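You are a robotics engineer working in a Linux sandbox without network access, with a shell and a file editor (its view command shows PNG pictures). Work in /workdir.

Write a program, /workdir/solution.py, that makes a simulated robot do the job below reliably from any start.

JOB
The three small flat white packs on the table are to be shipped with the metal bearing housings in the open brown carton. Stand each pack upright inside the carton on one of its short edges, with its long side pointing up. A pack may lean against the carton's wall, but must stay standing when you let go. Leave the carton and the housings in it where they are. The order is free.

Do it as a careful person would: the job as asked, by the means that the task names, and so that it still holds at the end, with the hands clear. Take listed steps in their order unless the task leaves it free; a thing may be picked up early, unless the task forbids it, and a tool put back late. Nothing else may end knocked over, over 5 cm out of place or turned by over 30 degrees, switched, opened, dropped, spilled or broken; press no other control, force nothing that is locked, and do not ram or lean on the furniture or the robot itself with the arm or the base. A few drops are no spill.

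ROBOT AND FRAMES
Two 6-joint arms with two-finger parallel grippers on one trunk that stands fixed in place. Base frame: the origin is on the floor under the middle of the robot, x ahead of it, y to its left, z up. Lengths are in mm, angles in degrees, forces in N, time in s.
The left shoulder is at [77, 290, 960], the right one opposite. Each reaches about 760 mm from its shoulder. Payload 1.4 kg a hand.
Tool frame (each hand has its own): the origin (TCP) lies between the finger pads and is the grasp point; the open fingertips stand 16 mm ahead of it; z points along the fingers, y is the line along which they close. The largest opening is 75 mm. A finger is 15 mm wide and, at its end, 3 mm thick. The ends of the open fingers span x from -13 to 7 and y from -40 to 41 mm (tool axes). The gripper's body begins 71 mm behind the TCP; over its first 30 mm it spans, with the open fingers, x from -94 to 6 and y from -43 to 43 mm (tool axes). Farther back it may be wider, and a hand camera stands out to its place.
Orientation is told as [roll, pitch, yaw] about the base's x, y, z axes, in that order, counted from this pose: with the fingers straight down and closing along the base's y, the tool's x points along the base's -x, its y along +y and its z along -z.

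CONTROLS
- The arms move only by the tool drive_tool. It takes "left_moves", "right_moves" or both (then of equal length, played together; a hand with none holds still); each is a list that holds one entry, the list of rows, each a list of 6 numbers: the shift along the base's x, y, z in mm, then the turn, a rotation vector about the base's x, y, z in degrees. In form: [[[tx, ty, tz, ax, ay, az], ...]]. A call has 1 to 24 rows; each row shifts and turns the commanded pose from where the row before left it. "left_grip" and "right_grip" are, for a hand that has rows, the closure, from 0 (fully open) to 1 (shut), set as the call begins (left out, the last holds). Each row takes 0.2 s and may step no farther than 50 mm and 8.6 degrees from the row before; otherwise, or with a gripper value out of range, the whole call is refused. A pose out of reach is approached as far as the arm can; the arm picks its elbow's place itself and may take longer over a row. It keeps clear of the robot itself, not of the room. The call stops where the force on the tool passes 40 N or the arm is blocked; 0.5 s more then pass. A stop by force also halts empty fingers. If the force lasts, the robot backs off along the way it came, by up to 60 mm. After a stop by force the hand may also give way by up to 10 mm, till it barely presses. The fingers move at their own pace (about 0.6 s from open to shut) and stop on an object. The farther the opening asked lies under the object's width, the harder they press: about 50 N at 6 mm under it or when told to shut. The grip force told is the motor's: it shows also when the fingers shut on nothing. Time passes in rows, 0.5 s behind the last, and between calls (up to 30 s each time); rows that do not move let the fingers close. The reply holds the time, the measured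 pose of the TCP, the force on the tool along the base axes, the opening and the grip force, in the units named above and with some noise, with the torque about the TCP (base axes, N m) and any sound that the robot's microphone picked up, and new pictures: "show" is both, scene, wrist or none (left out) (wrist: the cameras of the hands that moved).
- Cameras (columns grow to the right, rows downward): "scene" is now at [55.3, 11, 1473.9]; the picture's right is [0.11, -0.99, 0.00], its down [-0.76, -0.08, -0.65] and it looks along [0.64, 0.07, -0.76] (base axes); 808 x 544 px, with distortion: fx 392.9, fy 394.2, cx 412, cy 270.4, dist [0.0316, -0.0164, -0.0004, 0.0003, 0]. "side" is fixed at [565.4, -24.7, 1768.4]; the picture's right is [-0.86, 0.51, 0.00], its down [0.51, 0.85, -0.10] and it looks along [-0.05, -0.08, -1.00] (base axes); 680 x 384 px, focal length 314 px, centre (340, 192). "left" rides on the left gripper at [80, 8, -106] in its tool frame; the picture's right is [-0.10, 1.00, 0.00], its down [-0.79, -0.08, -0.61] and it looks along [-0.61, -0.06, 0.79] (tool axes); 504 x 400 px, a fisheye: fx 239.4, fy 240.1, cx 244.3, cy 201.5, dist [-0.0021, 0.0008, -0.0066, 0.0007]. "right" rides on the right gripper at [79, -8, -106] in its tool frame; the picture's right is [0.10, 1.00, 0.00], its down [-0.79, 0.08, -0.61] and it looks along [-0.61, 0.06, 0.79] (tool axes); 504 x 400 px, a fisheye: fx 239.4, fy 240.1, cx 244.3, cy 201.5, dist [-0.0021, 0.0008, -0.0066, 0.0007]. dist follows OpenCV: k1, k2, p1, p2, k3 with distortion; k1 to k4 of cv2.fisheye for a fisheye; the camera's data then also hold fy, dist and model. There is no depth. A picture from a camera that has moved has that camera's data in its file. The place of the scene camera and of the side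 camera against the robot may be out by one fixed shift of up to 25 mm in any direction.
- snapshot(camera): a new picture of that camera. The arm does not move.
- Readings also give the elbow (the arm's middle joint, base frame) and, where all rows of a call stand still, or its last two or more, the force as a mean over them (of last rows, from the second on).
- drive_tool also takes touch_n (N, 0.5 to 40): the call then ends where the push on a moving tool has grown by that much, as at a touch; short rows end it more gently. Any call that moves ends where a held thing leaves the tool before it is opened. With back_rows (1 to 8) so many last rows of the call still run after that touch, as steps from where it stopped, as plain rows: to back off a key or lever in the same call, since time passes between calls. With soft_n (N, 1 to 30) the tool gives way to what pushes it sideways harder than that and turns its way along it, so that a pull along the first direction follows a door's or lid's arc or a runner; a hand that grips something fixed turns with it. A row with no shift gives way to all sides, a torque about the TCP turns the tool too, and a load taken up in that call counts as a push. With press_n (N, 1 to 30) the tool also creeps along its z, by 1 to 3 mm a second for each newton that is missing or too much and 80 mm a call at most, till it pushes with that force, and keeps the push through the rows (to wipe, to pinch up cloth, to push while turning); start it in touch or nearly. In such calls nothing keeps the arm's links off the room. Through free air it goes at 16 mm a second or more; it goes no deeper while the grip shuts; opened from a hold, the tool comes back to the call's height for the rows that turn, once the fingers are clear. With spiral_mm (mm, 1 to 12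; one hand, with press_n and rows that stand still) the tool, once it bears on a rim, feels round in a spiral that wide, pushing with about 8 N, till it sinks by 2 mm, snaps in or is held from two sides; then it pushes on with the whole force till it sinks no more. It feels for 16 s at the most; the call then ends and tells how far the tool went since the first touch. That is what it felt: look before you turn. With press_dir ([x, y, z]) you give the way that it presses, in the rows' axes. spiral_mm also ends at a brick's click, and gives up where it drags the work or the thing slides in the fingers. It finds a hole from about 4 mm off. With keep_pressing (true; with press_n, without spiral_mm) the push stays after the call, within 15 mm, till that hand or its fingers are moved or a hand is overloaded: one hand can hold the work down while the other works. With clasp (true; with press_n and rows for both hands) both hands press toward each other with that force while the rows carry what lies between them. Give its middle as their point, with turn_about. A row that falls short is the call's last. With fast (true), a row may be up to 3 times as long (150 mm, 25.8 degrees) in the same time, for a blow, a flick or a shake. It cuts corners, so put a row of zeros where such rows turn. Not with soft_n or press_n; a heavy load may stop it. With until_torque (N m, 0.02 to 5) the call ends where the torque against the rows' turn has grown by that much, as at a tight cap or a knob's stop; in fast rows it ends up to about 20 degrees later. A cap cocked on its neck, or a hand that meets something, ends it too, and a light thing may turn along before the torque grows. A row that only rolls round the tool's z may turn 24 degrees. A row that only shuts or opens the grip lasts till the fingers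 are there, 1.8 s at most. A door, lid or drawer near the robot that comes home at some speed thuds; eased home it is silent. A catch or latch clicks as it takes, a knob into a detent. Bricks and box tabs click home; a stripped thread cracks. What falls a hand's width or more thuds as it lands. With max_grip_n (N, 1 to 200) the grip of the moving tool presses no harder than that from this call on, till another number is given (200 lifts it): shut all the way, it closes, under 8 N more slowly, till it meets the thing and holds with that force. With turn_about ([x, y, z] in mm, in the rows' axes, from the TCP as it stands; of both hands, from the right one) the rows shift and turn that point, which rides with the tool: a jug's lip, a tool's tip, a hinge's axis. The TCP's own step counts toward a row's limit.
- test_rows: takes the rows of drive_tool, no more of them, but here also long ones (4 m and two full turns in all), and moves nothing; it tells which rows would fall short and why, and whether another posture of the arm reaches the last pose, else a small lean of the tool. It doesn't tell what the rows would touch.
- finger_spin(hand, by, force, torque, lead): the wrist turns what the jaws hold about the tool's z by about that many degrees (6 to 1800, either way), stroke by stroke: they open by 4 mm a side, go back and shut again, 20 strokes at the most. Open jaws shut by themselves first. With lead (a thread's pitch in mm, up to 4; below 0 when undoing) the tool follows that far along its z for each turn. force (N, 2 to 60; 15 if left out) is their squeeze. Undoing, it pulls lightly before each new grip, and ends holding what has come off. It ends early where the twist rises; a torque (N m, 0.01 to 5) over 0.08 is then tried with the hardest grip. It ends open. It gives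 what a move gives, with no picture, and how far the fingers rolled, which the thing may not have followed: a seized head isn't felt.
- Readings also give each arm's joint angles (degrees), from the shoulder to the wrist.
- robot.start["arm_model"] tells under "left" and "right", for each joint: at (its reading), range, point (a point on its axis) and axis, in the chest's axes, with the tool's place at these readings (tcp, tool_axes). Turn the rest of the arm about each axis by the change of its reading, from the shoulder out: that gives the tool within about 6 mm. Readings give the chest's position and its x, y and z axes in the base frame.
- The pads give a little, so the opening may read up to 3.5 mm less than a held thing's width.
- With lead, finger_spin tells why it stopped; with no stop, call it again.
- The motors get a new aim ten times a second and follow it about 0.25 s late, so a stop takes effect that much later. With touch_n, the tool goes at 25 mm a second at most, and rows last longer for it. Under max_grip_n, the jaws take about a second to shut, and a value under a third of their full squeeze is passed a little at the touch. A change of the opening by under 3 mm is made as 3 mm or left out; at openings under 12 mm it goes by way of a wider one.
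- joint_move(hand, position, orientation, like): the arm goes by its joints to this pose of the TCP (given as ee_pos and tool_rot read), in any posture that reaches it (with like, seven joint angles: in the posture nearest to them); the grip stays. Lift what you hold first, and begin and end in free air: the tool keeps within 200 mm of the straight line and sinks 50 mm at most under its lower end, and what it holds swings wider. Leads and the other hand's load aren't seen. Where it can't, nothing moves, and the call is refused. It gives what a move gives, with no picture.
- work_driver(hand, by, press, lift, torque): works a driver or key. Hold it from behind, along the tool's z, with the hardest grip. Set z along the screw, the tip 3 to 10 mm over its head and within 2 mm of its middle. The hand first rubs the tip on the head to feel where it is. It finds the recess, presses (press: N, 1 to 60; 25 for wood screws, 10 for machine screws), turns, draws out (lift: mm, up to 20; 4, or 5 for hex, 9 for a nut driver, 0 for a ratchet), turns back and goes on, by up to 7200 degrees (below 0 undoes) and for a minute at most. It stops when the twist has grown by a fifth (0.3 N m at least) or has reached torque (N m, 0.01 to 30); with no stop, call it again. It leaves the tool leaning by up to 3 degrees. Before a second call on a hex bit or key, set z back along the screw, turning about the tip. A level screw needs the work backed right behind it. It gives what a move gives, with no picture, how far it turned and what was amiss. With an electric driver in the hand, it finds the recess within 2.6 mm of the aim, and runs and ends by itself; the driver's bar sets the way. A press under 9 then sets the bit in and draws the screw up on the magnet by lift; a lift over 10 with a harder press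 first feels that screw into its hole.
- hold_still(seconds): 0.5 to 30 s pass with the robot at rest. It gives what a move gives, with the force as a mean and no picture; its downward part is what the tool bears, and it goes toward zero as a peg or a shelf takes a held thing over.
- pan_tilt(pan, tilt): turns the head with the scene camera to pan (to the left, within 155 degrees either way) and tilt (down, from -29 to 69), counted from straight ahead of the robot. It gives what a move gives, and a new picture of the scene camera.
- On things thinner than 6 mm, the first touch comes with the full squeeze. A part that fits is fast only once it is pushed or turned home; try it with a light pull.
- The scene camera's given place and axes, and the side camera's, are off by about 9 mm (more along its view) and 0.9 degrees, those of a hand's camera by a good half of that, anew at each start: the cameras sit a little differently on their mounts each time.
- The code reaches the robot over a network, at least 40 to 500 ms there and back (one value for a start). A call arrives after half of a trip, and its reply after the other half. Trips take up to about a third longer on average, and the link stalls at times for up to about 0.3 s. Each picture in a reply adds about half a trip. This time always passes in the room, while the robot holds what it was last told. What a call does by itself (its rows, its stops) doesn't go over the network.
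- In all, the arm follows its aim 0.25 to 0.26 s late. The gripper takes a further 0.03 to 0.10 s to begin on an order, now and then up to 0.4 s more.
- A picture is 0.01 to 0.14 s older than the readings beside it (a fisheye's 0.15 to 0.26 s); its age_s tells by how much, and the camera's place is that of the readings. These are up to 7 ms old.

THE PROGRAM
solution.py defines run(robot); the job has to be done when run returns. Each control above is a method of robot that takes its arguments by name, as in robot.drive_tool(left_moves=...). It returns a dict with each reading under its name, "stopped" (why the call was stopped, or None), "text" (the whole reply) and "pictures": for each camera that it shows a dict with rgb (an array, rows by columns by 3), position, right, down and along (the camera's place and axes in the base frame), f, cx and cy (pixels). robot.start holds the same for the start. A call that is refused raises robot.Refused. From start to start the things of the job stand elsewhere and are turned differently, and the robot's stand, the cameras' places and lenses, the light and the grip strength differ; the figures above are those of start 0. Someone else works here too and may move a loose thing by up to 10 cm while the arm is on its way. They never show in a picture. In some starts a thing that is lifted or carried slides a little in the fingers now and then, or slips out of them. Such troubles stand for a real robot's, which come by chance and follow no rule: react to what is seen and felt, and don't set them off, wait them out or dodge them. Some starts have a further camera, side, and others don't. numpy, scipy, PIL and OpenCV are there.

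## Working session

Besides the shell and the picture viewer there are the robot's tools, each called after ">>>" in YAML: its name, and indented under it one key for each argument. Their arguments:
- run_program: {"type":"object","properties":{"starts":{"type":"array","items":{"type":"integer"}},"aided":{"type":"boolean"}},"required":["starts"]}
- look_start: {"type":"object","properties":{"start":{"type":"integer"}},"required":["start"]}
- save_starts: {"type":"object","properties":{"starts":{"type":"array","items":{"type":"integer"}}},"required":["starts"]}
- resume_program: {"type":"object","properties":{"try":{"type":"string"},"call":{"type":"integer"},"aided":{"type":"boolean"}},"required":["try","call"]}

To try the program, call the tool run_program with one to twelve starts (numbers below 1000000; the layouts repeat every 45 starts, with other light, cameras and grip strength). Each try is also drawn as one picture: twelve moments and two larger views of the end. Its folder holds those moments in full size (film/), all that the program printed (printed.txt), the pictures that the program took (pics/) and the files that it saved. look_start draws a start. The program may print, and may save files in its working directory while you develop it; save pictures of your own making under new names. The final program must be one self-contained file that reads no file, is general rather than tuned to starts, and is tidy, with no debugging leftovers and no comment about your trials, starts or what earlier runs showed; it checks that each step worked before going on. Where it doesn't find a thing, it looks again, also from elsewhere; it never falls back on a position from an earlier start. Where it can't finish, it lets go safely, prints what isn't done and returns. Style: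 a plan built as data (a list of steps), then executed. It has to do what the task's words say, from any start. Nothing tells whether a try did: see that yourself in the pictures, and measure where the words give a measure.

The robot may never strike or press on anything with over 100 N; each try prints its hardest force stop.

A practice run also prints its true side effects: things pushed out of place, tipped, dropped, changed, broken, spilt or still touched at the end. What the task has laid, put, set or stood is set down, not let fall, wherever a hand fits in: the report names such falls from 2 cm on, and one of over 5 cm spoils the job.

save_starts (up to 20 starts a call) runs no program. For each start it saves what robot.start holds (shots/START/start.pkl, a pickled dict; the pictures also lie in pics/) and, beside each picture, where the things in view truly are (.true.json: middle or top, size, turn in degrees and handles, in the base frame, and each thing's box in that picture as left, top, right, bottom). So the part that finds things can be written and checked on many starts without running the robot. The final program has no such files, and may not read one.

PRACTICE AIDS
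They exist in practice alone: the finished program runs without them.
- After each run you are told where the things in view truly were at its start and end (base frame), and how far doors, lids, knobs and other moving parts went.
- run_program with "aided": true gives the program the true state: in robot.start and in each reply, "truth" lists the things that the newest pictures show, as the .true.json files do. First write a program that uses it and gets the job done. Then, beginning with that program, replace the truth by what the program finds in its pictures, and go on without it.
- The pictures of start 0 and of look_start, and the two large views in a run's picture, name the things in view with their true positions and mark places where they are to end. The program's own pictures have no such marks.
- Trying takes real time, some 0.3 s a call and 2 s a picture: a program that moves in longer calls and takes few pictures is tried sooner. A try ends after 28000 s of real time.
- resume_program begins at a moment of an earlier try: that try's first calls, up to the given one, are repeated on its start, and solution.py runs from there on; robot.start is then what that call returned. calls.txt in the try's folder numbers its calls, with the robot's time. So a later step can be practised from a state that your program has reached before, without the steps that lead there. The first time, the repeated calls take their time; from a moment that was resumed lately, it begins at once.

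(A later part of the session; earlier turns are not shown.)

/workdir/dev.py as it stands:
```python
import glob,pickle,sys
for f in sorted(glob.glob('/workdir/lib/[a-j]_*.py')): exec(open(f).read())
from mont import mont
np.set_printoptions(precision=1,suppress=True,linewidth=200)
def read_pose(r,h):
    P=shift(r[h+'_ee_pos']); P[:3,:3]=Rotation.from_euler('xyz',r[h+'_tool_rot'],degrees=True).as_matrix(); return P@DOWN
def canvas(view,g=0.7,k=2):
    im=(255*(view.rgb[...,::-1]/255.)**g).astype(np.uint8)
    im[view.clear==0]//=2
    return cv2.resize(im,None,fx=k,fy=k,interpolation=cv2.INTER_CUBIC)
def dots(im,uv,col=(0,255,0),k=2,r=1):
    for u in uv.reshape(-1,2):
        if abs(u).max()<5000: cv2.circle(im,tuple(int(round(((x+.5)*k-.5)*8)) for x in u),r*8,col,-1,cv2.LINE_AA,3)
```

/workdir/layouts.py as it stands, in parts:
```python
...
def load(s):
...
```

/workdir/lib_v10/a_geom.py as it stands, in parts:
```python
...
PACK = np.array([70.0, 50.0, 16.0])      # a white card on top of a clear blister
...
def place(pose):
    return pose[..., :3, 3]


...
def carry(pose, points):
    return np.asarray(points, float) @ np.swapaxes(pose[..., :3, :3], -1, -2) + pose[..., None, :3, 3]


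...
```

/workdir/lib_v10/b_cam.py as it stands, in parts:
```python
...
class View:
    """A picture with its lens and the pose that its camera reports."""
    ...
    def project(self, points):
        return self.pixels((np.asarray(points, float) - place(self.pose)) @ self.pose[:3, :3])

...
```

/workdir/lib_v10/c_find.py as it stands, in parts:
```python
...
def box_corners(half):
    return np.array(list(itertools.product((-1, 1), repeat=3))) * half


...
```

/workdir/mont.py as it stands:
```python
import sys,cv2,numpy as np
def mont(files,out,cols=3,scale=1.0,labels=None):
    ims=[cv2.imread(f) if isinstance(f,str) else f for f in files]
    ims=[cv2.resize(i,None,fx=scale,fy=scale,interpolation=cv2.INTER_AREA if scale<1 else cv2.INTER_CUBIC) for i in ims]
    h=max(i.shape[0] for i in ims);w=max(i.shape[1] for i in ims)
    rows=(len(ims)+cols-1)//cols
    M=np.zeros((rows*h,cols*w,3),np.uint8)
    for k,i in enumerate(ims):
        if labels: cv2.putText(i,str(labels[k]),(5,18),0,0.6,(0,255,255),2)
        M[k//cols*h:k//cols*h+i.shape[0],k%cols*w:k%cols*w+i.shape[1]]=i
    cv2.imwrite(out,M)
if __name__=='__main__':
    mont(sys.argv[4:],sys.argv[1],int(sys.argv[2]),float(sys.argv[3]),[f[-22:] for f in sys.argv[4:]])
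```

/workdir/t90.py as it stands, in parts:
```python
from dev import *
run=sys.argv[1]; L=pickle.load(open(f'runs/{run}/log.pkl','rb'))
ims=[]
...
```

>>> run_program:
  starts: [226,228,229,230,240,247,251,254,257,264,227,233]
  aided: true

```text
start 226: the program ran to its end; ended at 410 s after 239 calls; force stops 0; side effects: none; picture: runs/052_start226/film.png
truly, at the start (base frame, mm): blister pack middle [596.0, -176.0, 758.0], turned -68.0 degrees; housing carton top [520.0, -7.0, 753.0], turned 22.0 degrees; blister pack middle [643.0, 200.0, 758.0], turned -90.0 degrees; blister pack middle [549.0, 280.0, 758.0], turned 169.0 degrees; bearing in the bearing housing middle [451.0, -5.0, 776.0], slid to 0.0 (shut 0.0, open 7.0); bearing housing middle [451.0, -5.0, 763.0], turned 22.0 degrees; bearing in the bearing housing middle [506.0, 17.0, 776.0], slid to 0.0 (shut 0.0, open 7.0); open carton middle [520.0, -7.0, 806.0], turned 22.0 degrees; bearing housing middle [506.0, 17.0, 763.0], turned 22.0 degrees; roll of hazard tape middle [448.0, 375.0, 774.0], turned -90.0 degrees; bearing in the bearing housing middle [466.0, -56.0, 776.0], slid to 0.0 (shut 0.0, open 7.0); bearing housing middle [466.0, -56.0, 763.0], turned 20.0 degrees; bearing in the bearing housing middle [568.0, 45.0, 776.0], slid to 0.0 (shut 0.0, open 7.0); bearing in the bearing housing middle [533.0, -31.0, 776.0], slid to 0.0 (shut 0.0, open 7.0); bearing housing middle [568.0, 45.0, 763.0], turned 21.0 degrees; bearing housing middle [533.0, -31.0, 763.0], turned 22.0 degrees
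truly, at the end (base frame, mm): blister pack middle [491.0, -78.0, 788.0], turned 170.0 degrees; housing carton top [520.0, -8.0, 753.0], turned 22.0 degrees; blister pack middle [422.0, -24.0, 788.0], turned -10.0 degrees; blister pack middle [508.0, 46.0, 788.0], turned 170.0 degrees; roll of hazard tape middle [448.0, 375.0, 774.0], turned -90.0 degrees
truly, parts that move: bearing in the bearing housing slides from 0 (shut) to 7 (open) mm: 0 at the start, 0 to 0 on the way, 0 at the end; servo press left start button slides from 0 (shut) to 5 (open) mm: -0 at the start, -0 to -0 on the way, -0 at the end
trouble: a pack stands too near the place that was meant for the next one
trouble: there is no place to turn the pack upright
done ['[-97.  22.  38.] 90', '[ 9. 55. 38.] 90', '[-53. -54.  38.] 90']

start 228: the program ran to its end; ended at 579 s after 255 calls; force stops 0; side effects: none; picture: runs/052_start228/film.png
truly, at the start (base frame, mm): blister pack middle [337.0, -198.0, 758.0], turned -23.0 degrees; housing carton top [528.0, 6.0, 753.0], turned -16.0 degrees; blister pack middle [566.0, 240.0, 758.0], turned -100.0 degrees; blister pack middle [466.0, 299.0, 758.0], turned -62.0 degrees; bearing in the bearing housing middle [455.0, 0.0, 776.0], slid to 0.0 (shut 0.0, open 7.0); bearing housing middle [455.0, 0.0, 763.0], turned -18.0 degrees; bearing in the bearing housing middle [474.0, 49.0, 776.0], slid to 0.0 (shut 0.0, open 7.0); bearing housing middle [474.0, 49.0, 763.0], turned -16.0 degrees; bearing in the bearing housing middle [523.0, -21.0, 776.0], slid to 0.0 (shut 0.0, open 7.0); open carton middle [528.0, 6.0, 806.0], turned -16.0 degrees; bearing housing middle [523.0, -21.0, 763.0], turned -16.0 degrees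; bearing in the bearing housing middle [532.0, 33.0, 776.0], slid to 0.0 (shut 0.0, open 7.0); roll of hazard tape middle [355.0, 431.0, 774.0], turned -90.0 degrees; bearing housing middle [532.0, 33.0, 763.0], turned -15.0 degrees; bearing in the bearing housing middle [581.0, -38.0, 776.0], slid to 0.0 (shut 0.0, open 7.0); bearing housing middle [581.0, -38.0, 763.0], turned -14.0 degrees
truly, at the end (base frame, mm): blister pack middle [442.0, 53.0, 788.0], turned -48.0 degrees; housing carton top [529.0, 6.0, 753.0], turned -16.0 degrees; blister pack middle [505.0, 70.0, 788.0], turned 131.0 degrees; blister pack middle [525.0, -52.0, 788.0], turned -49.0 degrees; roll of hazard tape middle [355.0, 431.0, 774.0], turned -90.0 degrees
truly, parts that move: bearing in the bearing housing slides from 0 (shut) to 7 (open) mm: 0 at the start, 0 to 0 on the way, 0 at the end
trouble: the left hand does not see the pack where it was
trouble: there is no place to turn the pack upright
trouble: a pack stands too near the place that was meant for the next one
done ['[-97.  21.  38.] 90', '[-41.  55.  38.] 90', '[ 12. -57.  38.] 90']

start 229: the program ran to its end; ended at 355 s after 211 calls; force stops 0; side effects: none; picture: runs/052_start229/film.png
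truly, at the start (base frame, mm): blister pack middle [393.0, -197.0, 758.0], turned -58.0 degrees; housing carton top [356.0, 41.0, 753.0], turned -101.0 degrees; blister pack middle [586.0, 157.0, 758.0], turned -130.0 degrees; blister pack middle [469.0, 251.0, 758.0], turned -157.0 degrees; bearing in the bearing housing middle [345.0, 113.0, 776.0], slid to 0.0 (shut 0.0, open 7.0); bearing housing middle [345.0, 113.0, 763.0], turned -103.0 degrees; open carton middle [356.0, 41.0, 806.0], turned -101.0 degrees; bearing in the bearing housing middle [395.0, 98.0, 776.0], slid to 0.0 (shut 0.0, open 7.0); bearing in the bearing housing middle [329.0, 44.0, 776.0], slid to 0.0 (shut 0.0, open 7.0); bearing housing middle [395.0, 98.0, 763.0], turned -101.0 degrees; bearing housing middle [329.0, 44.0, 763.0], turned -101.0 degrees; bearing in the bearing housing middle [384.0, 39.0, 776.0], slid to 0.0 (shut 0.0, open 7.0); bearing housing middle [384.0, 39.0, 763.0], turned -101.0 degrees; bearing in the bearing housing middle [316.0, -15.0, 776.0], slid to 0.0 (shut 0.0, open 7.0); bearing housing middle [316.0, -15.0, 763.0], turned -100.0 degrees; roll of hazard tape middle [371.0, 375.0, 774.0], turned -90.0 degrees
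truly, at the end (base frame, mm): blister pack middle [292.0, -2.0, 788.0], turned -51.0 degrees; housing carton top [356.0, 41.0, 753.0], turned -101.0 degrees; blister pack middle [397.0, 131.0, 788.0], turned 129.0 degrees; blister pack middle [310.0, 99.0, 788.0], turned 129.0 degrees; roll of hazard tape middle [371.0, 375.0, 774.0], turned -90.0 degrees; bearing in the bearing housing middle [345.0, 113.0, 776.0], slid to 0.0 (shut 0.0, open 7.0); bearing housing middle [345.0, 113.0, 763.0], turned -103.0 degrees; bearing in the bearing housing middle [395.0, 97.0, 776.0], slid to 0.0 (shut 0.0, open 7.0); bearing housing middle [395.0, 97.0, 763.0], turned -102.0 degrees
truly, parts that move: bearing in the bearing housing slides from 0 (shut) to 7 (open) mm: 0 at the start, 0 to 0 on the way, 0 at the end; servo press left start button slides from 0 (shut) to 5 (open) mm: -0 at the start, -0 to -0 on the way, -0 at the end
done ['[ 95. -22.  38.] 90', '[47. 56. 38.] 90', '[-54.  55.  38.] 90', '[ 96. -23.  38.] 90', '[48. 56. 38.] 90']

start 230: the program ran to its end; ended at 402 s after 231 calls; force stops 0; side effects: none; picture: runs/052_start230/film.png
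truly, at the start (base frame, mm): blister pack middle [505.0, -201.0, 758.0], turned -140.0 degrees; housing carton top [453.0, 16.0, 753.0], turned 119.0 degrees; blister pack middle [583.0, 312.0, 758.0], turned 73.0 degrees; blister pack middle [437.0, 231.0, 758.0], turned 89.0 degrees; roll of hazard tape middle [444.0, 375.0, 774.0], turned -90.0 degrees; bearing in the bearing housing middle [447.0, 85.0, 776.0], slid to 0.0 (shut 0.0, open 7.0); bearing in the bearing housing middle [395.0, 57.0, 776.0], slid to 0.0 (shut 0.0, open 7.0); bearing housing middle [447.0, 85.0, 763.0], turned 120.0 degrees; bearing housing middle [395.0, 57.0, 763.0], turned 118.0 degrees; open carton middle [453.0, 16.0, 806.0], turned 119.0 degrees; bearing in the bearing housing middle [475.0, 32.0, 776.0], slid to 0.0 (shut 0.0, open 7.0); bearing housing middle [475.0, 32.0, 763.0], turned 119.0 degrees; bearing in the bearing housing middle [431.0, 0.0, 776.0], slid to 0.0 (shut 0.0, open 7.0); bearing housing middle [431.0, 0.0, 763.0], turned 119.0 degrees; bearing in the bearing housing middle [508.0, -32.0, 776.0], slid to 0.0 (shut 0.0, open 7.0); bearing in the bearing housing middle [460.0, -53.0, 776.0], slid to 0.0 (shut 0.0, open 7.0)
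truly, at the end (base frame, mm): blister pack middle [433.0, -60.0, 788.0], turned -24.0 degrees; housing carton top [453.0, 16.0, 753.0], turned 119.0 degrees; blister pack middle [527.0, -7.0, 788.0], turned 156.0 degrees; blister pack middle [490.0, 68.0, 788.0], turned -25.0 degrees; roll of hazard tape middle [444.0, 375.0, 774.0], turned -90.0 degrees
truly, parts that move: bearing in the bearing housing slides from 0 (shut) to 7 (open) mm: 0 at the start, 0 to 0 on the way, 0 at the end
trouble: the right hand does not see the pack where it was
trouble: a pack stands too near the place that was meant for the next one
trouble: there is no place to turn the pack upright
done ['[ 57. -54.  38.] 90', '[56. 54. 38.] 90', '[-28.  58.  38.] 90']

start 240: the program ran to its end; ended at 624 s after 304 calls; force stops 0; side effects: none; picture: runs/052_start240/film.png
truly, at the start (base frame, mm): blister pack middle [418.0, -121.0, 758.0], turned -109.0 degrees; housing carton top [551.0, 105.0, 753.0], turned -44.0 degrees; blister pack middle [591.0, 368.0, 758.0], turned -138.0 degrees; blister pack middle [467.0, 364.0, 758.0], turned -91.0 degrees; roll of hazard tape middle [405.0, 473.0, 774.0], turned -90.0 degrees; bearing in the bearing housing middle [484.0, 134.0, 776.0], slid to 0.0 (shut 0.0, open 7.0); bearing in the bearing housing middle [524.0, 169.0, 776.0], slid to 0.0 (shut 0.0, open 7.0); bearing housing middle [484.0, 134.0, 763.0], turned -46.0 degrees; bearing housing middle [524.0, 169.0, 763.0], turned -44.0 degrees; bearing in the bearing housing middle [534.0, 83.0, 776.0], slid to 0.0 (shut 0.0, open 7.0); open carton middle [551.0, 105.0, 806.0], turned -44.0 degrees; bearing housing middle [534.0, 83.0, 763.0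], turned -44.0 degrees; bearing in the bearing housing middle [567.0, 127.0, 776.0], slid to 0.0 (shut 0.0, open 7.0); bearing housing middle [567.0, 127.0, 763.0], turned -43.0 degrees; bearing in the bearing housing middle [577.0, 41.0, 776.0], slid to 0.0 (shut 0.0, open 7.0); bearing housing middle [577.0, 41.0, 763.0], turned -42.0 degrees
truly, at the end (base frame, mm): blister pack middle [503.0, 181.0, 788.0], turned -96.0 degrees; housing carton top [553.0, 100.0, 753.0], turned -44.0 degrees; blister pack middle [522.0, 53.0, 788.0], turned 84.0 degrees; blister pack middle [581.0, 150.0, 788.0], turned -96.0 degrees; roll of hazard tape middle [405.0, 473.0, 774.0], turned -90.0 degrees; bearing in the bearing housing middle [486.0, 131.0, 776.0], slid to 0.0 (shut 0.0, open 7.0)
truly, parts that move: bearing in the bearing housing slides from 0 (shut) to 7 (open) mm: 0 at the start, 0 to 0 on the way, 0 at the end
trouble: the pack slipped out of the fingers
trouble: a pack stands too near the place that was meant for the next one
trouble: the left hand does not see the pack where it was
trouble: the left hand does not see the pack where it was
trouble: the left hand does not see the pack where it was
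done ['[-94.  24.  38.] 90', '[ 10. -55.  38.] 90', '[-92.  24.  38.] 90', '[ 10. -55.  38.] 90', '[-15.  55.  38.] 90']

start 247: the program ran to its end; ended at 609 s after 299 calls; force stops 0; side effects: none; picture: runs/052_start247/film.png
truly, at the start (base frame, mm): blister pack middle [351.0, -129.0, 758.0], turned -5.0 degrees; housing carton top [391.0, 41.0, 753.0], turned -88.0 degrees; blister pack middle [591.0, 293.0, 758.0], turned 177.0 degrees; blister pack middle [459.0, 292.0, 758.0], turned 42.0 degrees; bearing in the bearing housing middle [364.0, 109.0, 776.0], slid to 0.0 (shut 0.0, open 7.0); roll of hazard tape middle [355.0, 418.0, 774.0], turned -90.0 degrees; bearing housing middle [364.0, 109.0, 763.0], turned -90.0 degrees; bearing in the bearing housing middle [416.0, 105.0, 776.0], slid to 0.0 (shut 0.0, open 7.0); bearing housing middle [416.0, 105.0, 763.0], turned -88.0 degrees; open carton middle [391.0, 41.0, 806.0], turned -88.0 degrees; bearing in the bearing housing middle [364.0, 37.0, 776.0], slid to 0.0 (shut 0.0, open 7.0); bearing housing middle [364.0, 37.0, 763.0], turned -88.0 degrees; bearing in the bearing housing middle [418.0, 46.0, 776.0], slid to 0.0 (shut 0.0, open 7.0); bearing housing middle [418.0, 46.0, 763.0], turned -87.0 degrees; bearing in the bearing housing middle [365.0, -23.0, 776.0], slid to 0.0 (shut 0.0, open 7.0); bearing housing middle [365.0, -23.0, 763.0], turned -87.0 degrees
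truly, at the end (base frame, mm): blister pack middle [334.0, 71.0, 788.0], turned -28.0 degrees; housing carton top [391.0, 41.0, 753.0], turned -88.0 degrees; blister pack middle [333.0, -16.0, 788.0], turned 152.0 degrees; blister pack middle [408.0, 139.0, 788.0], turned -28.0 degrees; roll of hazard tape middle [355.0, 418.0, 774.0], turned -90.0 degrees; bearing in the bearing housing middle [363.0, 108.0, 776.0], slid to 0.0 (shut 0.0, open 7.0); bearing housing middle [363.0, 108.0, 763.0], turned -90.0 degrees; bearing in the bearing housing middle [416.0, 105.0, 776.0], slid to 0.0 (shut 0.0, open 7.0)
truly, parts that move: bearing in the bearing housing slides from 0 (shut) to 7 (open) mm: 0 at the start, 0 to 0 on the way, 0 at the end
trouble: the pack slipped out of the fingers
trouble: there is no place to turn the pack upright
trouble: the pack has turned in the fingers
trouble: the pack does not hang in the fingers as it should
done ['[ 55. -60.  38.] 90', '[-97.  20.  38.] 90', '[-32. -56.  38.] 90']

start 251: the program ran to its end; ended at 1067 s after 482 calls; force stops 0; side effects: none; picture: runs/052_start251/film.png
truly, at the start (base frame, mm): blister pack middle [550.0, -215.0, 758.0], turned -165.0 degrees; housing carton top [556.0, 11.0, 753.0], turned -11.0 degrees; blister pack middle [744.0, 200.0, 758.0], turned -90.0 degrees; blister pack middle [611.0, 257.0, 758.0], turned 136.0 degrees; bearing in the bearing housing middle [499.0, 50.0, 776.0], slid to 0.0 (shut 0.0, open 7.0); bearing housing middle [499.0, 50.0, 763.0], turned -11.0 degrees; bearing in the bearing housing middle [484.0, 0.0, 776.0], slid to 0.0 (shut 0.0, open 7.0); bearing housing middle [484.0, 0.0, 763.0], turned -13.0 degrees; open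 carton middle [556.0, 11.0, 806.0], turned -11.0 degrees; bearing in the bearing housing middle [558.0, 39.0, 776.0], slid to 0.0 (shut 0.0, open 7.0); bearing housing middle [558.0, 39.0, 763.0], turned -11.0 degrees; bearing in the bearing housing middle [554.0, -16.0, 776.0], slid to 0.0 (shut 0.0, open 7.0); bearing housing middle [554.0, -16.0, 763.0], turned -11.0 degrees; roll of hazard tape middle [549.0, 375.0, 774.0], turned -90.0 degrees; bearing in the bearing housing middle [625.0, 29.0, 776.0], slid to 0.0 (shut 0.0, open 7.0); bearing housing middle [625.0, 29.0, 763.0], turned -12.0 degrees
truly, at the end (base frame, mm): blister pack middle [560.0, -45.0, 788.0], turned 131.0 degrees; housing carton top [557.0, 13.0, 753.0], turned -12.0 degrees; blister pack middle [471.0, 50.0, 788.0], turned 131.0 degrees; blister pack middle [533.0, 75.0, 788.0], turned 131.0 degrees; roll of hazard tape middle [549.0, 375.0, 774.0], turned -90.0 degrees
truly, parts that move: bearing in the bearing housing slides from 0 (shut) to 7 (open) mm: 0 at the start, 0 to 0 on the way, 0 at the end
trouble: the left hand does not see the pack where it was
trouble: the pack does not hang in the fingers as it should
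trouble: the pack slipped out of the fingers
trouble: a pack stands too near the place that was meant for the next one
trouble: the pack slipped out of the fingers
trouble: a pack stands too near the place that was meant for the next one
trouble: the left hand missed the pack
trouble: the right hand does not see the pack where it was
trouble: the left hand missed the pack
trouble: the pack slipped out of the fingers
trouble: the left hand missed the pack
trouble: the left hand was stopped: stopped in row 3 (left hand): the held thing left the tool; the commanded pose is now the meas
done ['[ 15. -57.  38.] 90', '[-36.  55.  38.] 90', '[ 15. -56.  38.] 90', '[-92.  18.  38.] 90', '[-36.  56.  38.] 90']

start 254: the program ran to its end; ended at 758 s after 342 calls; force stops 0; side effects: none; picture: runs/052_start254/film.png
truly, at the start (base frame, mm): blister pack middle [374.0, -92.0, 758.0], turned 14.0 degrees; housing carton top [450.0, 64.0, 753.0], turned 162.0 degrees; blister pack middle [484.0, 239.0, 758.0], turned -83.0 degrees; blister pack middle [450.0, 355.0, 758.0], turned -178.0 degrees; roll of hazard tape middle [340.0, 425.0, 774.0], turned -90.0 degrees; bearing in the bearing housing middle [399.0, 110.0, 776.0], slid to 0.0 (shut 0.0, open 7.0); bearing housing middle [399.0, 110.0, 763.0], turned 163.0 degrees; bearing in the bearing housing middle [380.0, 55.0, 776.0], slid to 0.0 (shut 0.0, open 7.0); bearing in the bearing housing middle [456.0, 91.0, 776.0], slid to 0.0 (shut 0.0, open 7.0); bearing housing middle [380.0, 55.0, 763.0], turned 161.0 degrees; open carton middle [450.0, 64.0, 806.0], turned 162.0 degrees; bearing housing middle [456.0, 91.0, 763.0], turned 162.0 degrees; bearing in the bearing housing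 middle [445.0, 37.0, 776.0], slid to 0.0 (shut 0.0, open 7.0); bearing housing middle [445.0, 37.0, 763.0], turned 162.0 degrees; bearing in the bearing housing middle [523.0, 66.0, 776.0], slid to 0.0 (shut 0.0, open 7.0); bearing housing middle [523.0, 66.0, 763.0], turned 160.0 degrees
truly, at the end (base frame, mm): blister pack middle [521.0, 96.0, 788.0], turned 111.0 degrees; housing carton top [449.0, 63.0, 753.0], turned 162.0 degrees; blister pack middle [419.0, 15.0, 788.0], turned -69.0 degrees; blister pack middle [491.0, -9.0, 788.0], turned -69.0 degrees; roll of hazard tape middle [340.0, 425.0, 774.0], turned -90.0 degrees; bearing in the bearing housing middle [398.0, 109.0, 776.0], slid to 0.0 (shut 0.0, open 7.0)
truly, parts that move: bearing in the bearing housing slides from 0 (shut) to 7 (open) mm: 0 at the start, 0 to 0 on the way, 0 at the end
trouble: the left hand missed the pack
trouble: the left hand missed the pack
trouble: the pack slipped out of the fingers
trouble: a pack stands too near the place that was meant for the next one
trouble: the pack does not hang in the fingers as it should
done ['[58. 54. 38.] 90', '[ 62. -55.  38.] 90', '[-14. -55.  38.] 90']

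start 257: the program ran to its end; ended at 517 s after 299 calls; force stops 0; side effects: none; picture: runs/052_start257/film.png
truly, at the start (base frame, mm): blister pack middle [516.0, -197.0, 758.0], turned -153.0 degrees; housing carton top [489.0, 41.0, 753.0], turned 77.0 degrees; blister pack middle [626.0, 167.0, 758.0], turned 94.0 degrees; blister pack middle [597.0, 304.0, 758.0], turned 9.0 degrees; bearing in the bearing housing middle [448.0, -15.0, 776.0], slid to 0.0 (shut 0.0, open 7.0); bearing housing middle [448.0, -15.0, 763.0], turned 77.0 degrees; bearing in the bearing housing middle [473.0, 110.0, 776.0], slid to 0.0 (shut 0.0, open 7.0); bearing housing middle [473.0, 110.0, 763.0], turned 76.0 degrees; bearing in the bearing housing middle [462.0, 44.0, 776.0], slid to 0.0 (shut 0.0, open 7.0); bearing in the bearing housing middle [498.0, -32.0, 776.0], slid to 0.0 (shut 0.0, open 7.0); open carton middle [489.0, 41.0, 806.0], turned 77.0 degrees; bearing housing middle [462.0, 44.0, 763.0], turned 77.0 degrees; bearing housing middle [498.0, -32.0, 763.0], turned 75.0 degrees; bearing in the bearing housing middle [531.0, 96.0, 776.0], slid to 0.0 (shut 0.0, open 7.0); bearing in the bearing housing middle [516.0, 38.0, 776.0], slid to 0.0 (shut 0.0, open 7.0); bearing housing middle [531.0, 96.0, 763.0], turned 78.0 degrees
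truly, at the end (base frame, mm): blister pack middle [424.0, -6.0, 788.0], turned 165.0 degrees; housing carton top [491.0, 41.0, 753.0], turned 76.0 degrees; blister pack middle [440.0, 66.0, 788.0], turned 166.0 degrees; blister pack middle [494.0, 139.0, 788.0], turned -15.0 degrees; roll of hazard tape middle [484.0, 375.0, 774.0], turned -90.0 degrees
truly, parts that move: bearing in the bearing housing slides from 0 (shut) to 7 (open) mm: 0 at the start, 0 to 0 on the way, 0 at the end
trouble: the right hand does not see the pack where it was
trouble: a pack stands too near the place that was meant for the next one
trouble: the left hand has no way to grip the pack
trouble: there is no place to turn the pack upright
done ['[-62.  55.  38.] 90', '[96. 22. 38.] 90', '[-62.  54.  38.] 90', '[12. 56. 38.] 90', '[96. 21. 38.] 90']

start 264: the program ran to its end; ended at 844 s after 383 calls; force stops 0; side effects: none; picture: runs/052_start264/film.png
truly, at the start (base frame, mm): blister pack middle [499.0, -97.0, 758.0], turned -127.0 degrees; housing carton top [510.0, 140.0, 753.0], turned 83.0 degrees; blister pack middle [674.0, 203.0, 758.0], turned 34.0 degrees; blister pack middle [561.0, 326.0, 758.0], turned -87.0 degrees; bearing in the bearing housing middle [488.0, 207.0, 776.0], slid to 0.0 (shut 0.0, open 7.0); bearing housing middle [488.0, 207.0, 763.0], turned 82.0 degrees; bearing in the bearing housing middle [482.0, 140.0, 776.0], slid to 0.0 (shut 0.0, open 7.0); bearing housing middle [482.0, 140.0, 763.0], turned 83.0 degrees; open carton middle [510.0, 140.0, 806.0], turned 83.0 degrees; roll of hazard tape middle [405.0, 424.0, 774.0], turned -90.0 degrees; bearing in the bearing housing middle [475.0, 80.0, 776.0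], slid to 0.0 (shut 0.0, open 7.0); bearing housing middle [475.0, 80.0, 763.0], turned 83.0 degrees; bearing in the bearing housing middle [546.0, 199.0, 776.0], slid to 0.0 (shut 0.0, open 7.0); bearing in the bearing housing middle [537.0, 139.0, 776.0], slid to 0.0 (shut 0.0, open 7.0); bearing housing middle [546.0, 199.0, 763.0], turned 84.0 degrees; bearing housing middle [537.0, 139.0, 763.0], turned 83.0 degrees
truly, at the end (base frame, mm): blister pack middle [455.0, 146.0, 788.0], turned 178.0 degrees; housing carton top [510.0, 140.0, 753.0], turned 83.0 degrees; blister pack middle [536.0, 234.0, 788.0], turned -2.0 degrees; blister pack middle [478.0, 48.0, 788.0], turned -2.0 degrees; roll of hazard tape middle [405.0, 424.0, 774.0], turned -90.0 degrees; bearing in the bearing housing middle [487.0, 207.0, 776.0], slid to 0.0 (shut 0.0, open 7.0); bearing housing middle [487.0, 207.0, 763.0], turned 82.0 degrees; bearing in the bearing housing middle [546.0, 198.0, 776.0], slid to 0.0 (shut 0.0, open 7.0); bearing in the bearing housing middle [484.0, 140.0, 776.0], slid to 0.0 (shut 0.0, open 7.0); bearing housing middle [546.0, 198.0, 763.0], turned 83.0 degrees; open carton middle [510.0, 140.0, 806.0], turned 83.0 degrees; bearing housing middle [484.0, 140.0, 763.0], turned 86.0 degrees; bearing in the bearing housing middle [537.0, 139.0, 776.0], slid to 0.0 (shut 0.0, open 7.0); bearing housing middle [537.0, 139.0, 763.0], turned 83.0 degrees
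truly, parts that move: bearing in the bearing housing slides from 0 (shut) to 7 (open) mm: 0 at the start, 0 to 0 on the way, 0 at the end; servo press left start button slides from 0 (shut) to 5 (open) mm: -0 at the start, -0 to -0 on the way, -0 at the end
trouble: the left hand does not see the pack where it was
done ['[ 0. 55. 38.] 90', '[-95.  21.  38.] 90', '[-1. 55. 38.] 90', '[ 96. -14.  38.] 90']

start 227: the program ran to its end; ended at 409 s after 217 calls; force stops 0; side effects: none; picture: runs/052_start227/film.png
truly, at the start (base frame, mm): blister pack middle [508.0, -241.0, 758.0], turned 80.0 degrees; housing carton top [484.0, -72.0, 753.0], turned 162.0 degrees; blister pack middle [597.0, 124.0, 758.0], turned 39.0 degrees; blister pack middle [452.0, 163.0, 758.0], turned -130.0 degrees; bearing in the bearing housing middle [433.0, -26.0, 776.0], slid to 0.0 (shut 0.0, open 7.0); bearing housing middle [433.0, -26.0, 763.0], turned 163.0 degrees; bearing in the bearing housing middle [414.0, -81.0, 776.0], slid to 0.0 (shut 0.0, open 7.0); bearing housing middle [414.0, -81.0, 763.0], turned 161.0 degrees; bearing in the bearing housing middle [490.0, -45.0, 776.0], slid to 0.0 (shut 0.0, open 7.0); open carton middle [484.0, -72.0, 806.0], turned 162.0 degrees; bearing housing middle [490.0, -45.0, 763.0], turned 162.0 degrees; roll of hazard tape middle [448.0, 325.0, 774.0], turned -90.0 degrees; bearing in the bearing housing middle [479.0, -99.0, 776.0], slid to 0.0 (shut 0.0, open 7.0); bearing housing middle [479.0, -99.0, 763.0], turned 162.0 degrees; bearing in the bearing housing middle [557.0, -70.0, 776.0], slid to 0.0 (shut 0.0, open 7.0); bearing housing middle [557.0, -70.0, 763.0], turned 160.0 degrees
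truly, at the end (base frame, mm): blister pack middle [520.0, -141.0, 788.0], turned -139.0 degrees; housing carton top [485.0, -72.0, 753.0], turned 161.0 degrees; blister pack middle [453.0, -2.0, 788.0], turned -139.0 degrees; blister pack middle [522.0, -26.0, 788.0], turned 41.0 degrees; roll of hazard tape middle [448.0, 325.0, 774.0], turned -90.0 degrees
truly, parts that move: bearing in the bearing housing slides from 0 (shut) to 7 (open) mm: 0 at the start, 0 to 0 on the way, 0 at the end
trouble: a pack stands too near the place that was meant for the next one
trouble: a pack stands too near the place that was meant for the next one
done ['[ 56. -54.  38.] 90', '[20. 56. 38.] 90', '[-53.  56.  38.] 90']

start 233: the program ran to its end; ended at 338 s after 207 calls; force stops 0; side effects: none; picture: runs/052_start233/film.png
truly, at the start (base frame, mm): blister pack middle [473.0, -223.0, 758.0], turned -60.0 degrees; housing carton top [466.0, -30.0, 753.0], turned -18.0 degrees; blister pack middle [643.0, 218.0, 758.0], turned 25.0 degrees; blister pack middle [481.0, 139.0, 758.0], turned 178.0 degrees; bearing in the bearing housing middle [414.0, 16.0, 776.0], slid to 0.0 (shut 0.0, open 7.0); bearing housing middle [414.0, 16.0, 763.0], turned -18.0 degrees; bearing in the bearing housing middle [393.0, -32.0, 776.0], slid to 0.0 (shut 0.0, open 7.0); bearing in the bearing housing middle [471.0, -3.0, 776.0], slid to 0.0 (shut 0.0, open 7.0); open carton middle [466.0, -30.0, 806.0], turned -18.0 degrees; bearing housing middle [393.0, -32.0, 763.0], turned -20.0 degrees; bearing housing middle [471.0, -3.0, 763.0], turned -18.0 degrees; roll of hazard tape middle [485.0, 325.0, 774.0], turned -90.0 degrees; bearing in the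 bearing housing middle [460.0, -57.0, 776.0], slid to 0.0 (shut 0.0, open 7.0); bearing housing middle [460.0, -57.0, 763.0], turned -18.0 degrees; bearing in the bearing housing middle [536.0, -21.0, 776.0], slid to 0.0 (shut 0.0, open 7.0); bearing housing middle [536.0, -21.0, 763.0], turned -19.0 degrees
truly, at the end (base frame, mm): blister pack middle [479.0, -93.0, 788.0], turned 21.0 degrees; housing carton top [466.0, -30.0, 753.0], turned -18.0 degrees; blister pack middle [433.0, 39.0, 788.0], turned 21.0 degrees; blister pack middle [395.0, -64.0, 788.0], turned -159.0 degrees; roll of hazard tape middle [485.0, 325.0, 774.0], turned -90.0 degrees
truly, parts that move: bearing in the bearing housing slides from 0 (shut) to 7 (open) mm: 0 at the start, 0 to 0 on the way, 0 at the end
trouble: a pack stands too near the place that was meant for the next one
done ['[-53.  55.  38.] 90', '[-57. -54.  38.] 90', '[ 32. -56.  38.] 90']
```

```bash
cd /workdir; for s in 226 228 230 247 257; do grep -B7 -A0 "no place to turn" runs/052_start$s/log.txt | grep -E "^#|plan_pivot|swing" | sed -E 's/ +/ /g; s/est\(c\).*true-est//' | cut -c1-130; echo; done; for s in 251 254; do grep -B3 "missed the pack\|was stopped" runs/052_start$s/log.txt | grep -v "^--" | sed -E 's/ +/ /g; s/est\(c\)//' | cut -c1-130; done
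```

```text
#156 t275.2 grip the pack with the right hand right 1
#172 t297.7 turn the pack upright right -11
 plan_pivot None

#32 t91.3 grip the pack with the left hand left 2
#46 t144.4 turn the pack upright left -1
 plan_pivot None

#152 t263.1 grip the pack with the left hand left 0
#165 t289.7 turn the pack upright left -9
 plan_pivot None

#111 t240.0 grip the pack with the left hand left 1
#128 t266.5 turn the pack upright left -9
 plan_pivot None

#209 t379.3 grip the pack with the left hand left 0
#224 t399.2 turn the pack upright left -7
 plan_pivot None

 [55] pack 1 [536.3 168.1 92.2]  [-53.6 151.3 8. ] true-est [ 8.6 -16.8 0. ] tilt 0
 [56] pack 1 [534.2 169.2 92.2]  [-55.3 151.9 8. ] true-est [ 10.3 -17.3 0. ] tilt 0
 [57] pack 1 [533.9 175.8 92.2]  [-56.9 158.1 8. ] true-est [ 11.9 -23.5 0. ] tilt 0
trouble: the left hand missed the pack
 [71] pack 1 [533.8 156.2 90.6]  [-46.7 141. 8. ] true-est [ 1.7 -6.4 0. ] tilt 0
 [72] pack 1 [533.2 161.5 90.3]  [-48.4 146. 8. ] true-est [ 3.4 -11.4 0. ] tilt 0
 [73] pack 1 [532.9 168.2 89.9]  [-50.2 152.4 8. ] true-est [ 5.2 -17.8 0. ] tilt 0
trouble: the left hand missed the pack
 [88] pack 1 [532.3 148.6 84.4]  [-53.2 143. 8. ] true-est [ 7. -7.7 0. ] tilt 0
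 [89] pack 1 [532.5 155.6 84.7]  [-54.7 149.9 8. ] true-est [ 8.6 -14.5 0. ] tilt 0
 [90] pack 1 [533.4 164.8 84.4]  [-56. 158.9 8. ] true-est [ 9.8 -23.6 0. ] tilt 0
trouble: the left hand missed the pack
 [102] pack 1 [531.8 148. 83.8]  [-53.8 147.7 8. ] true-est [ 7.7 -12.4 0. ] tilt 0
 [103] pack 1 [531.5 154. 83.6]  [-55.5 153.3 8. ] true-est [ 9.4 -18. 0. ] tilt 0
 TEXT 387 stopped in row 3 (left hand): the held thing left the tool; the commanded pose is now the measured one [546.7, 192.9, 76
trouble: the left hand was stopped: stopped in row 3 (left hand): the held thing left the tool; the commanded pose is now the meas
 [7] pack 1 F [477.6 224.6 96.2]  [-29.4 168.9 8. ] true-est [7.6 8.1 0. ] tilt 0
 [8] pack 1 F [480. 226.5 95.2]  [-30.2 171.7 8. ] true-est [8.5 5.2 0. ] tilt 0
 [9] pack 1 F [481.6 227.3 94.7]  [-30.1 173. 8. ] true-est [8.4 4. 0. ] tilt 0
trouble: the left hand missed the pack
 [20] pack 1 F [499.6 220.4 80. ]  [ -9.8 178.5 8. ] true-est [6.7 2.4 0. ] tilt 0
 [21] pack 1 F [499.9 221.1 79.6]  [-10.1 179.3 8. ] true-est [7.1 1.6 0. ] tilt 0
 [22] pack 1 F [500.1 219.9 79.4]  [-10. 178.1 8. ] true-est [6.9 2.8 0. ] tilt 0
trouble: the left hand missed the pack
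```

```bash
cd /workdir && for s in 226 228 230 247 257; do grep -A3 "no place to turn" runs/052_start$s/log.txt | grep -E "swing" | head -1 | sed -E 's/ +/ /g; s/est\(c\).*true-est//' | cut -c1-130; done; cat > t97.py <<'E'
from dev import *
ims=[]
for a in sys.argv[1:]:
    run,idx=a.split(':'); L=pickle.load(open(f'runs/{run}/log.pkl','rb'))
    for i in map(int,idx.split(',')):
        e=L[i]; v=View(e['pic']); v.pose=e['cam']; im=canvas(v,0.8,4); c=v.project(place(e['pack']))*4
        dots(im,v.project(carry(e['pack'],box_corners(PACK/2))),k=4,r=2)
        im=cv2.getRectSubPix(im,(520,440),tuple(map(float,c))); im=cv2.resize(im,(390,330),interpolation=cv2.INTER_AREA); cv2.putText(im,f'{run[9:]} {i}',(5,22),0,.7,(0,255,255),2); ims.append(im)
while len(ims)%3: ims.append(0*ims[0])
cv2.imwrite('v/a.png',np.vstack([np.hstack(ims[i:i+3]) for i in range(0,len(ims),3)]))
E
python t97.py 052_start251:55,57,71 052_start254:7,9,22; grep -n -E "\[(5[2-7]|6[89]|7[0-3])\] pack" runs/052_start251/log.txt | cut -c1-120;  grep -n -E "\[[0-9]\] pack|\[1[0-9]\] pack" runs/052_start254/log.txt | cut -c1-120
```

```text
 [33] carton 0.92 (110,) [522.5 8.7 23.9] swing 58.1 pinch [-18.7 0. 3. ]  [ 4.6 1.3 -1.9] tilt 3
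 [14] carton 0.89 (110,) [528.3 14.2 -15.2] swing 57.9 pinch [-19.4 0. 2.1]  [ 1.2 1.4 -0.7] tilt 1
 [33] carton 0.84 (110,) [452.8 15.4 -61.5] swing 57.9 pinch [-17.6 0. 3.5]  [ 0.3 1.4 -0.3] tilt 3
 [32] carton 0.88 (110,) [402.9 41. -87.8] swing 57.9 pinch [-18. 0. 3.]  [-0.8 2.8 -1.9] tilt 4
 [49] carton 0.84 (110,) [488.1 51.9 78.3] swing 57.8 pinch [-18.1 0. 3.9]  [-2.1 -5.7 -1.4] tilt 3
138:  [53] pack 1  [734.6 199.4  88.6] est(c) [131.4 226.3   8. ] true-est [12.5 -3.5  0. ] tilt 0
139:  [54] pack 1  [536.4 149.2  91.9] est(c) [-49.5 132.9   8. ] true-est [4.6 1.7 0. ] tilt 0
141:  [55] pack 1  [536.3 168.1  92.2] est(c) [-53.6 151.3   8. ] true-est [  8.6 -16.8   0. ] tilt 0
142:  [56] pack 1  [534.2 169.2  92.2] est(c) [-55.3 151.9   8. ] true-est [ 10.3 -17.3   0. ] tilt 0
143:  [57] pack 1  [533.9 175.8  92.2] est(c) [-56.9 158.1   8. ] true-est [ 11.9 -23.5   0. ] tilt 0
167:  [70] pack 1  [535.4 160.9  90.9] est(c) [-46.3 145.9   8. ] true-est [  1.3 -11.4   0. ] tilt 0
168:  [71] pack 1  [533.8 156.2  90.6] est(c) [-46.7 141.    8. ] true-est [ 1.7 -6.4  0. ] tilt 0
169:  [72] pack 1  [533.2 161.5  90.3] est(c) [-48.4 146.    8. ] true-est [  3.4 -11.4   0. ] tilt 0
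170:  [73] pack 1  [532.9 168.2  89.9] est(c) [-50.2 152.4   8. ] true-est [  5.2 -17.8   0. ] tilt 0
16:  [7] pack 1 F [477.6 224.6  96.2] est(c) [-29.4 168.9   8. ] true-est [7.6 8.1 0. ] tilt 0
17:  [8] pack 1 F [480.  226.5  95.2] est(c) [-30.2 171.7   8. ] true-est [8.5 5.2 0. ] tilt 0
18:  [9] pack 1 F [481.6 227.3  94.7] est(c) [-30.1 173.    8. ] true-est [8.4 4.  0. ] tilt 0
```

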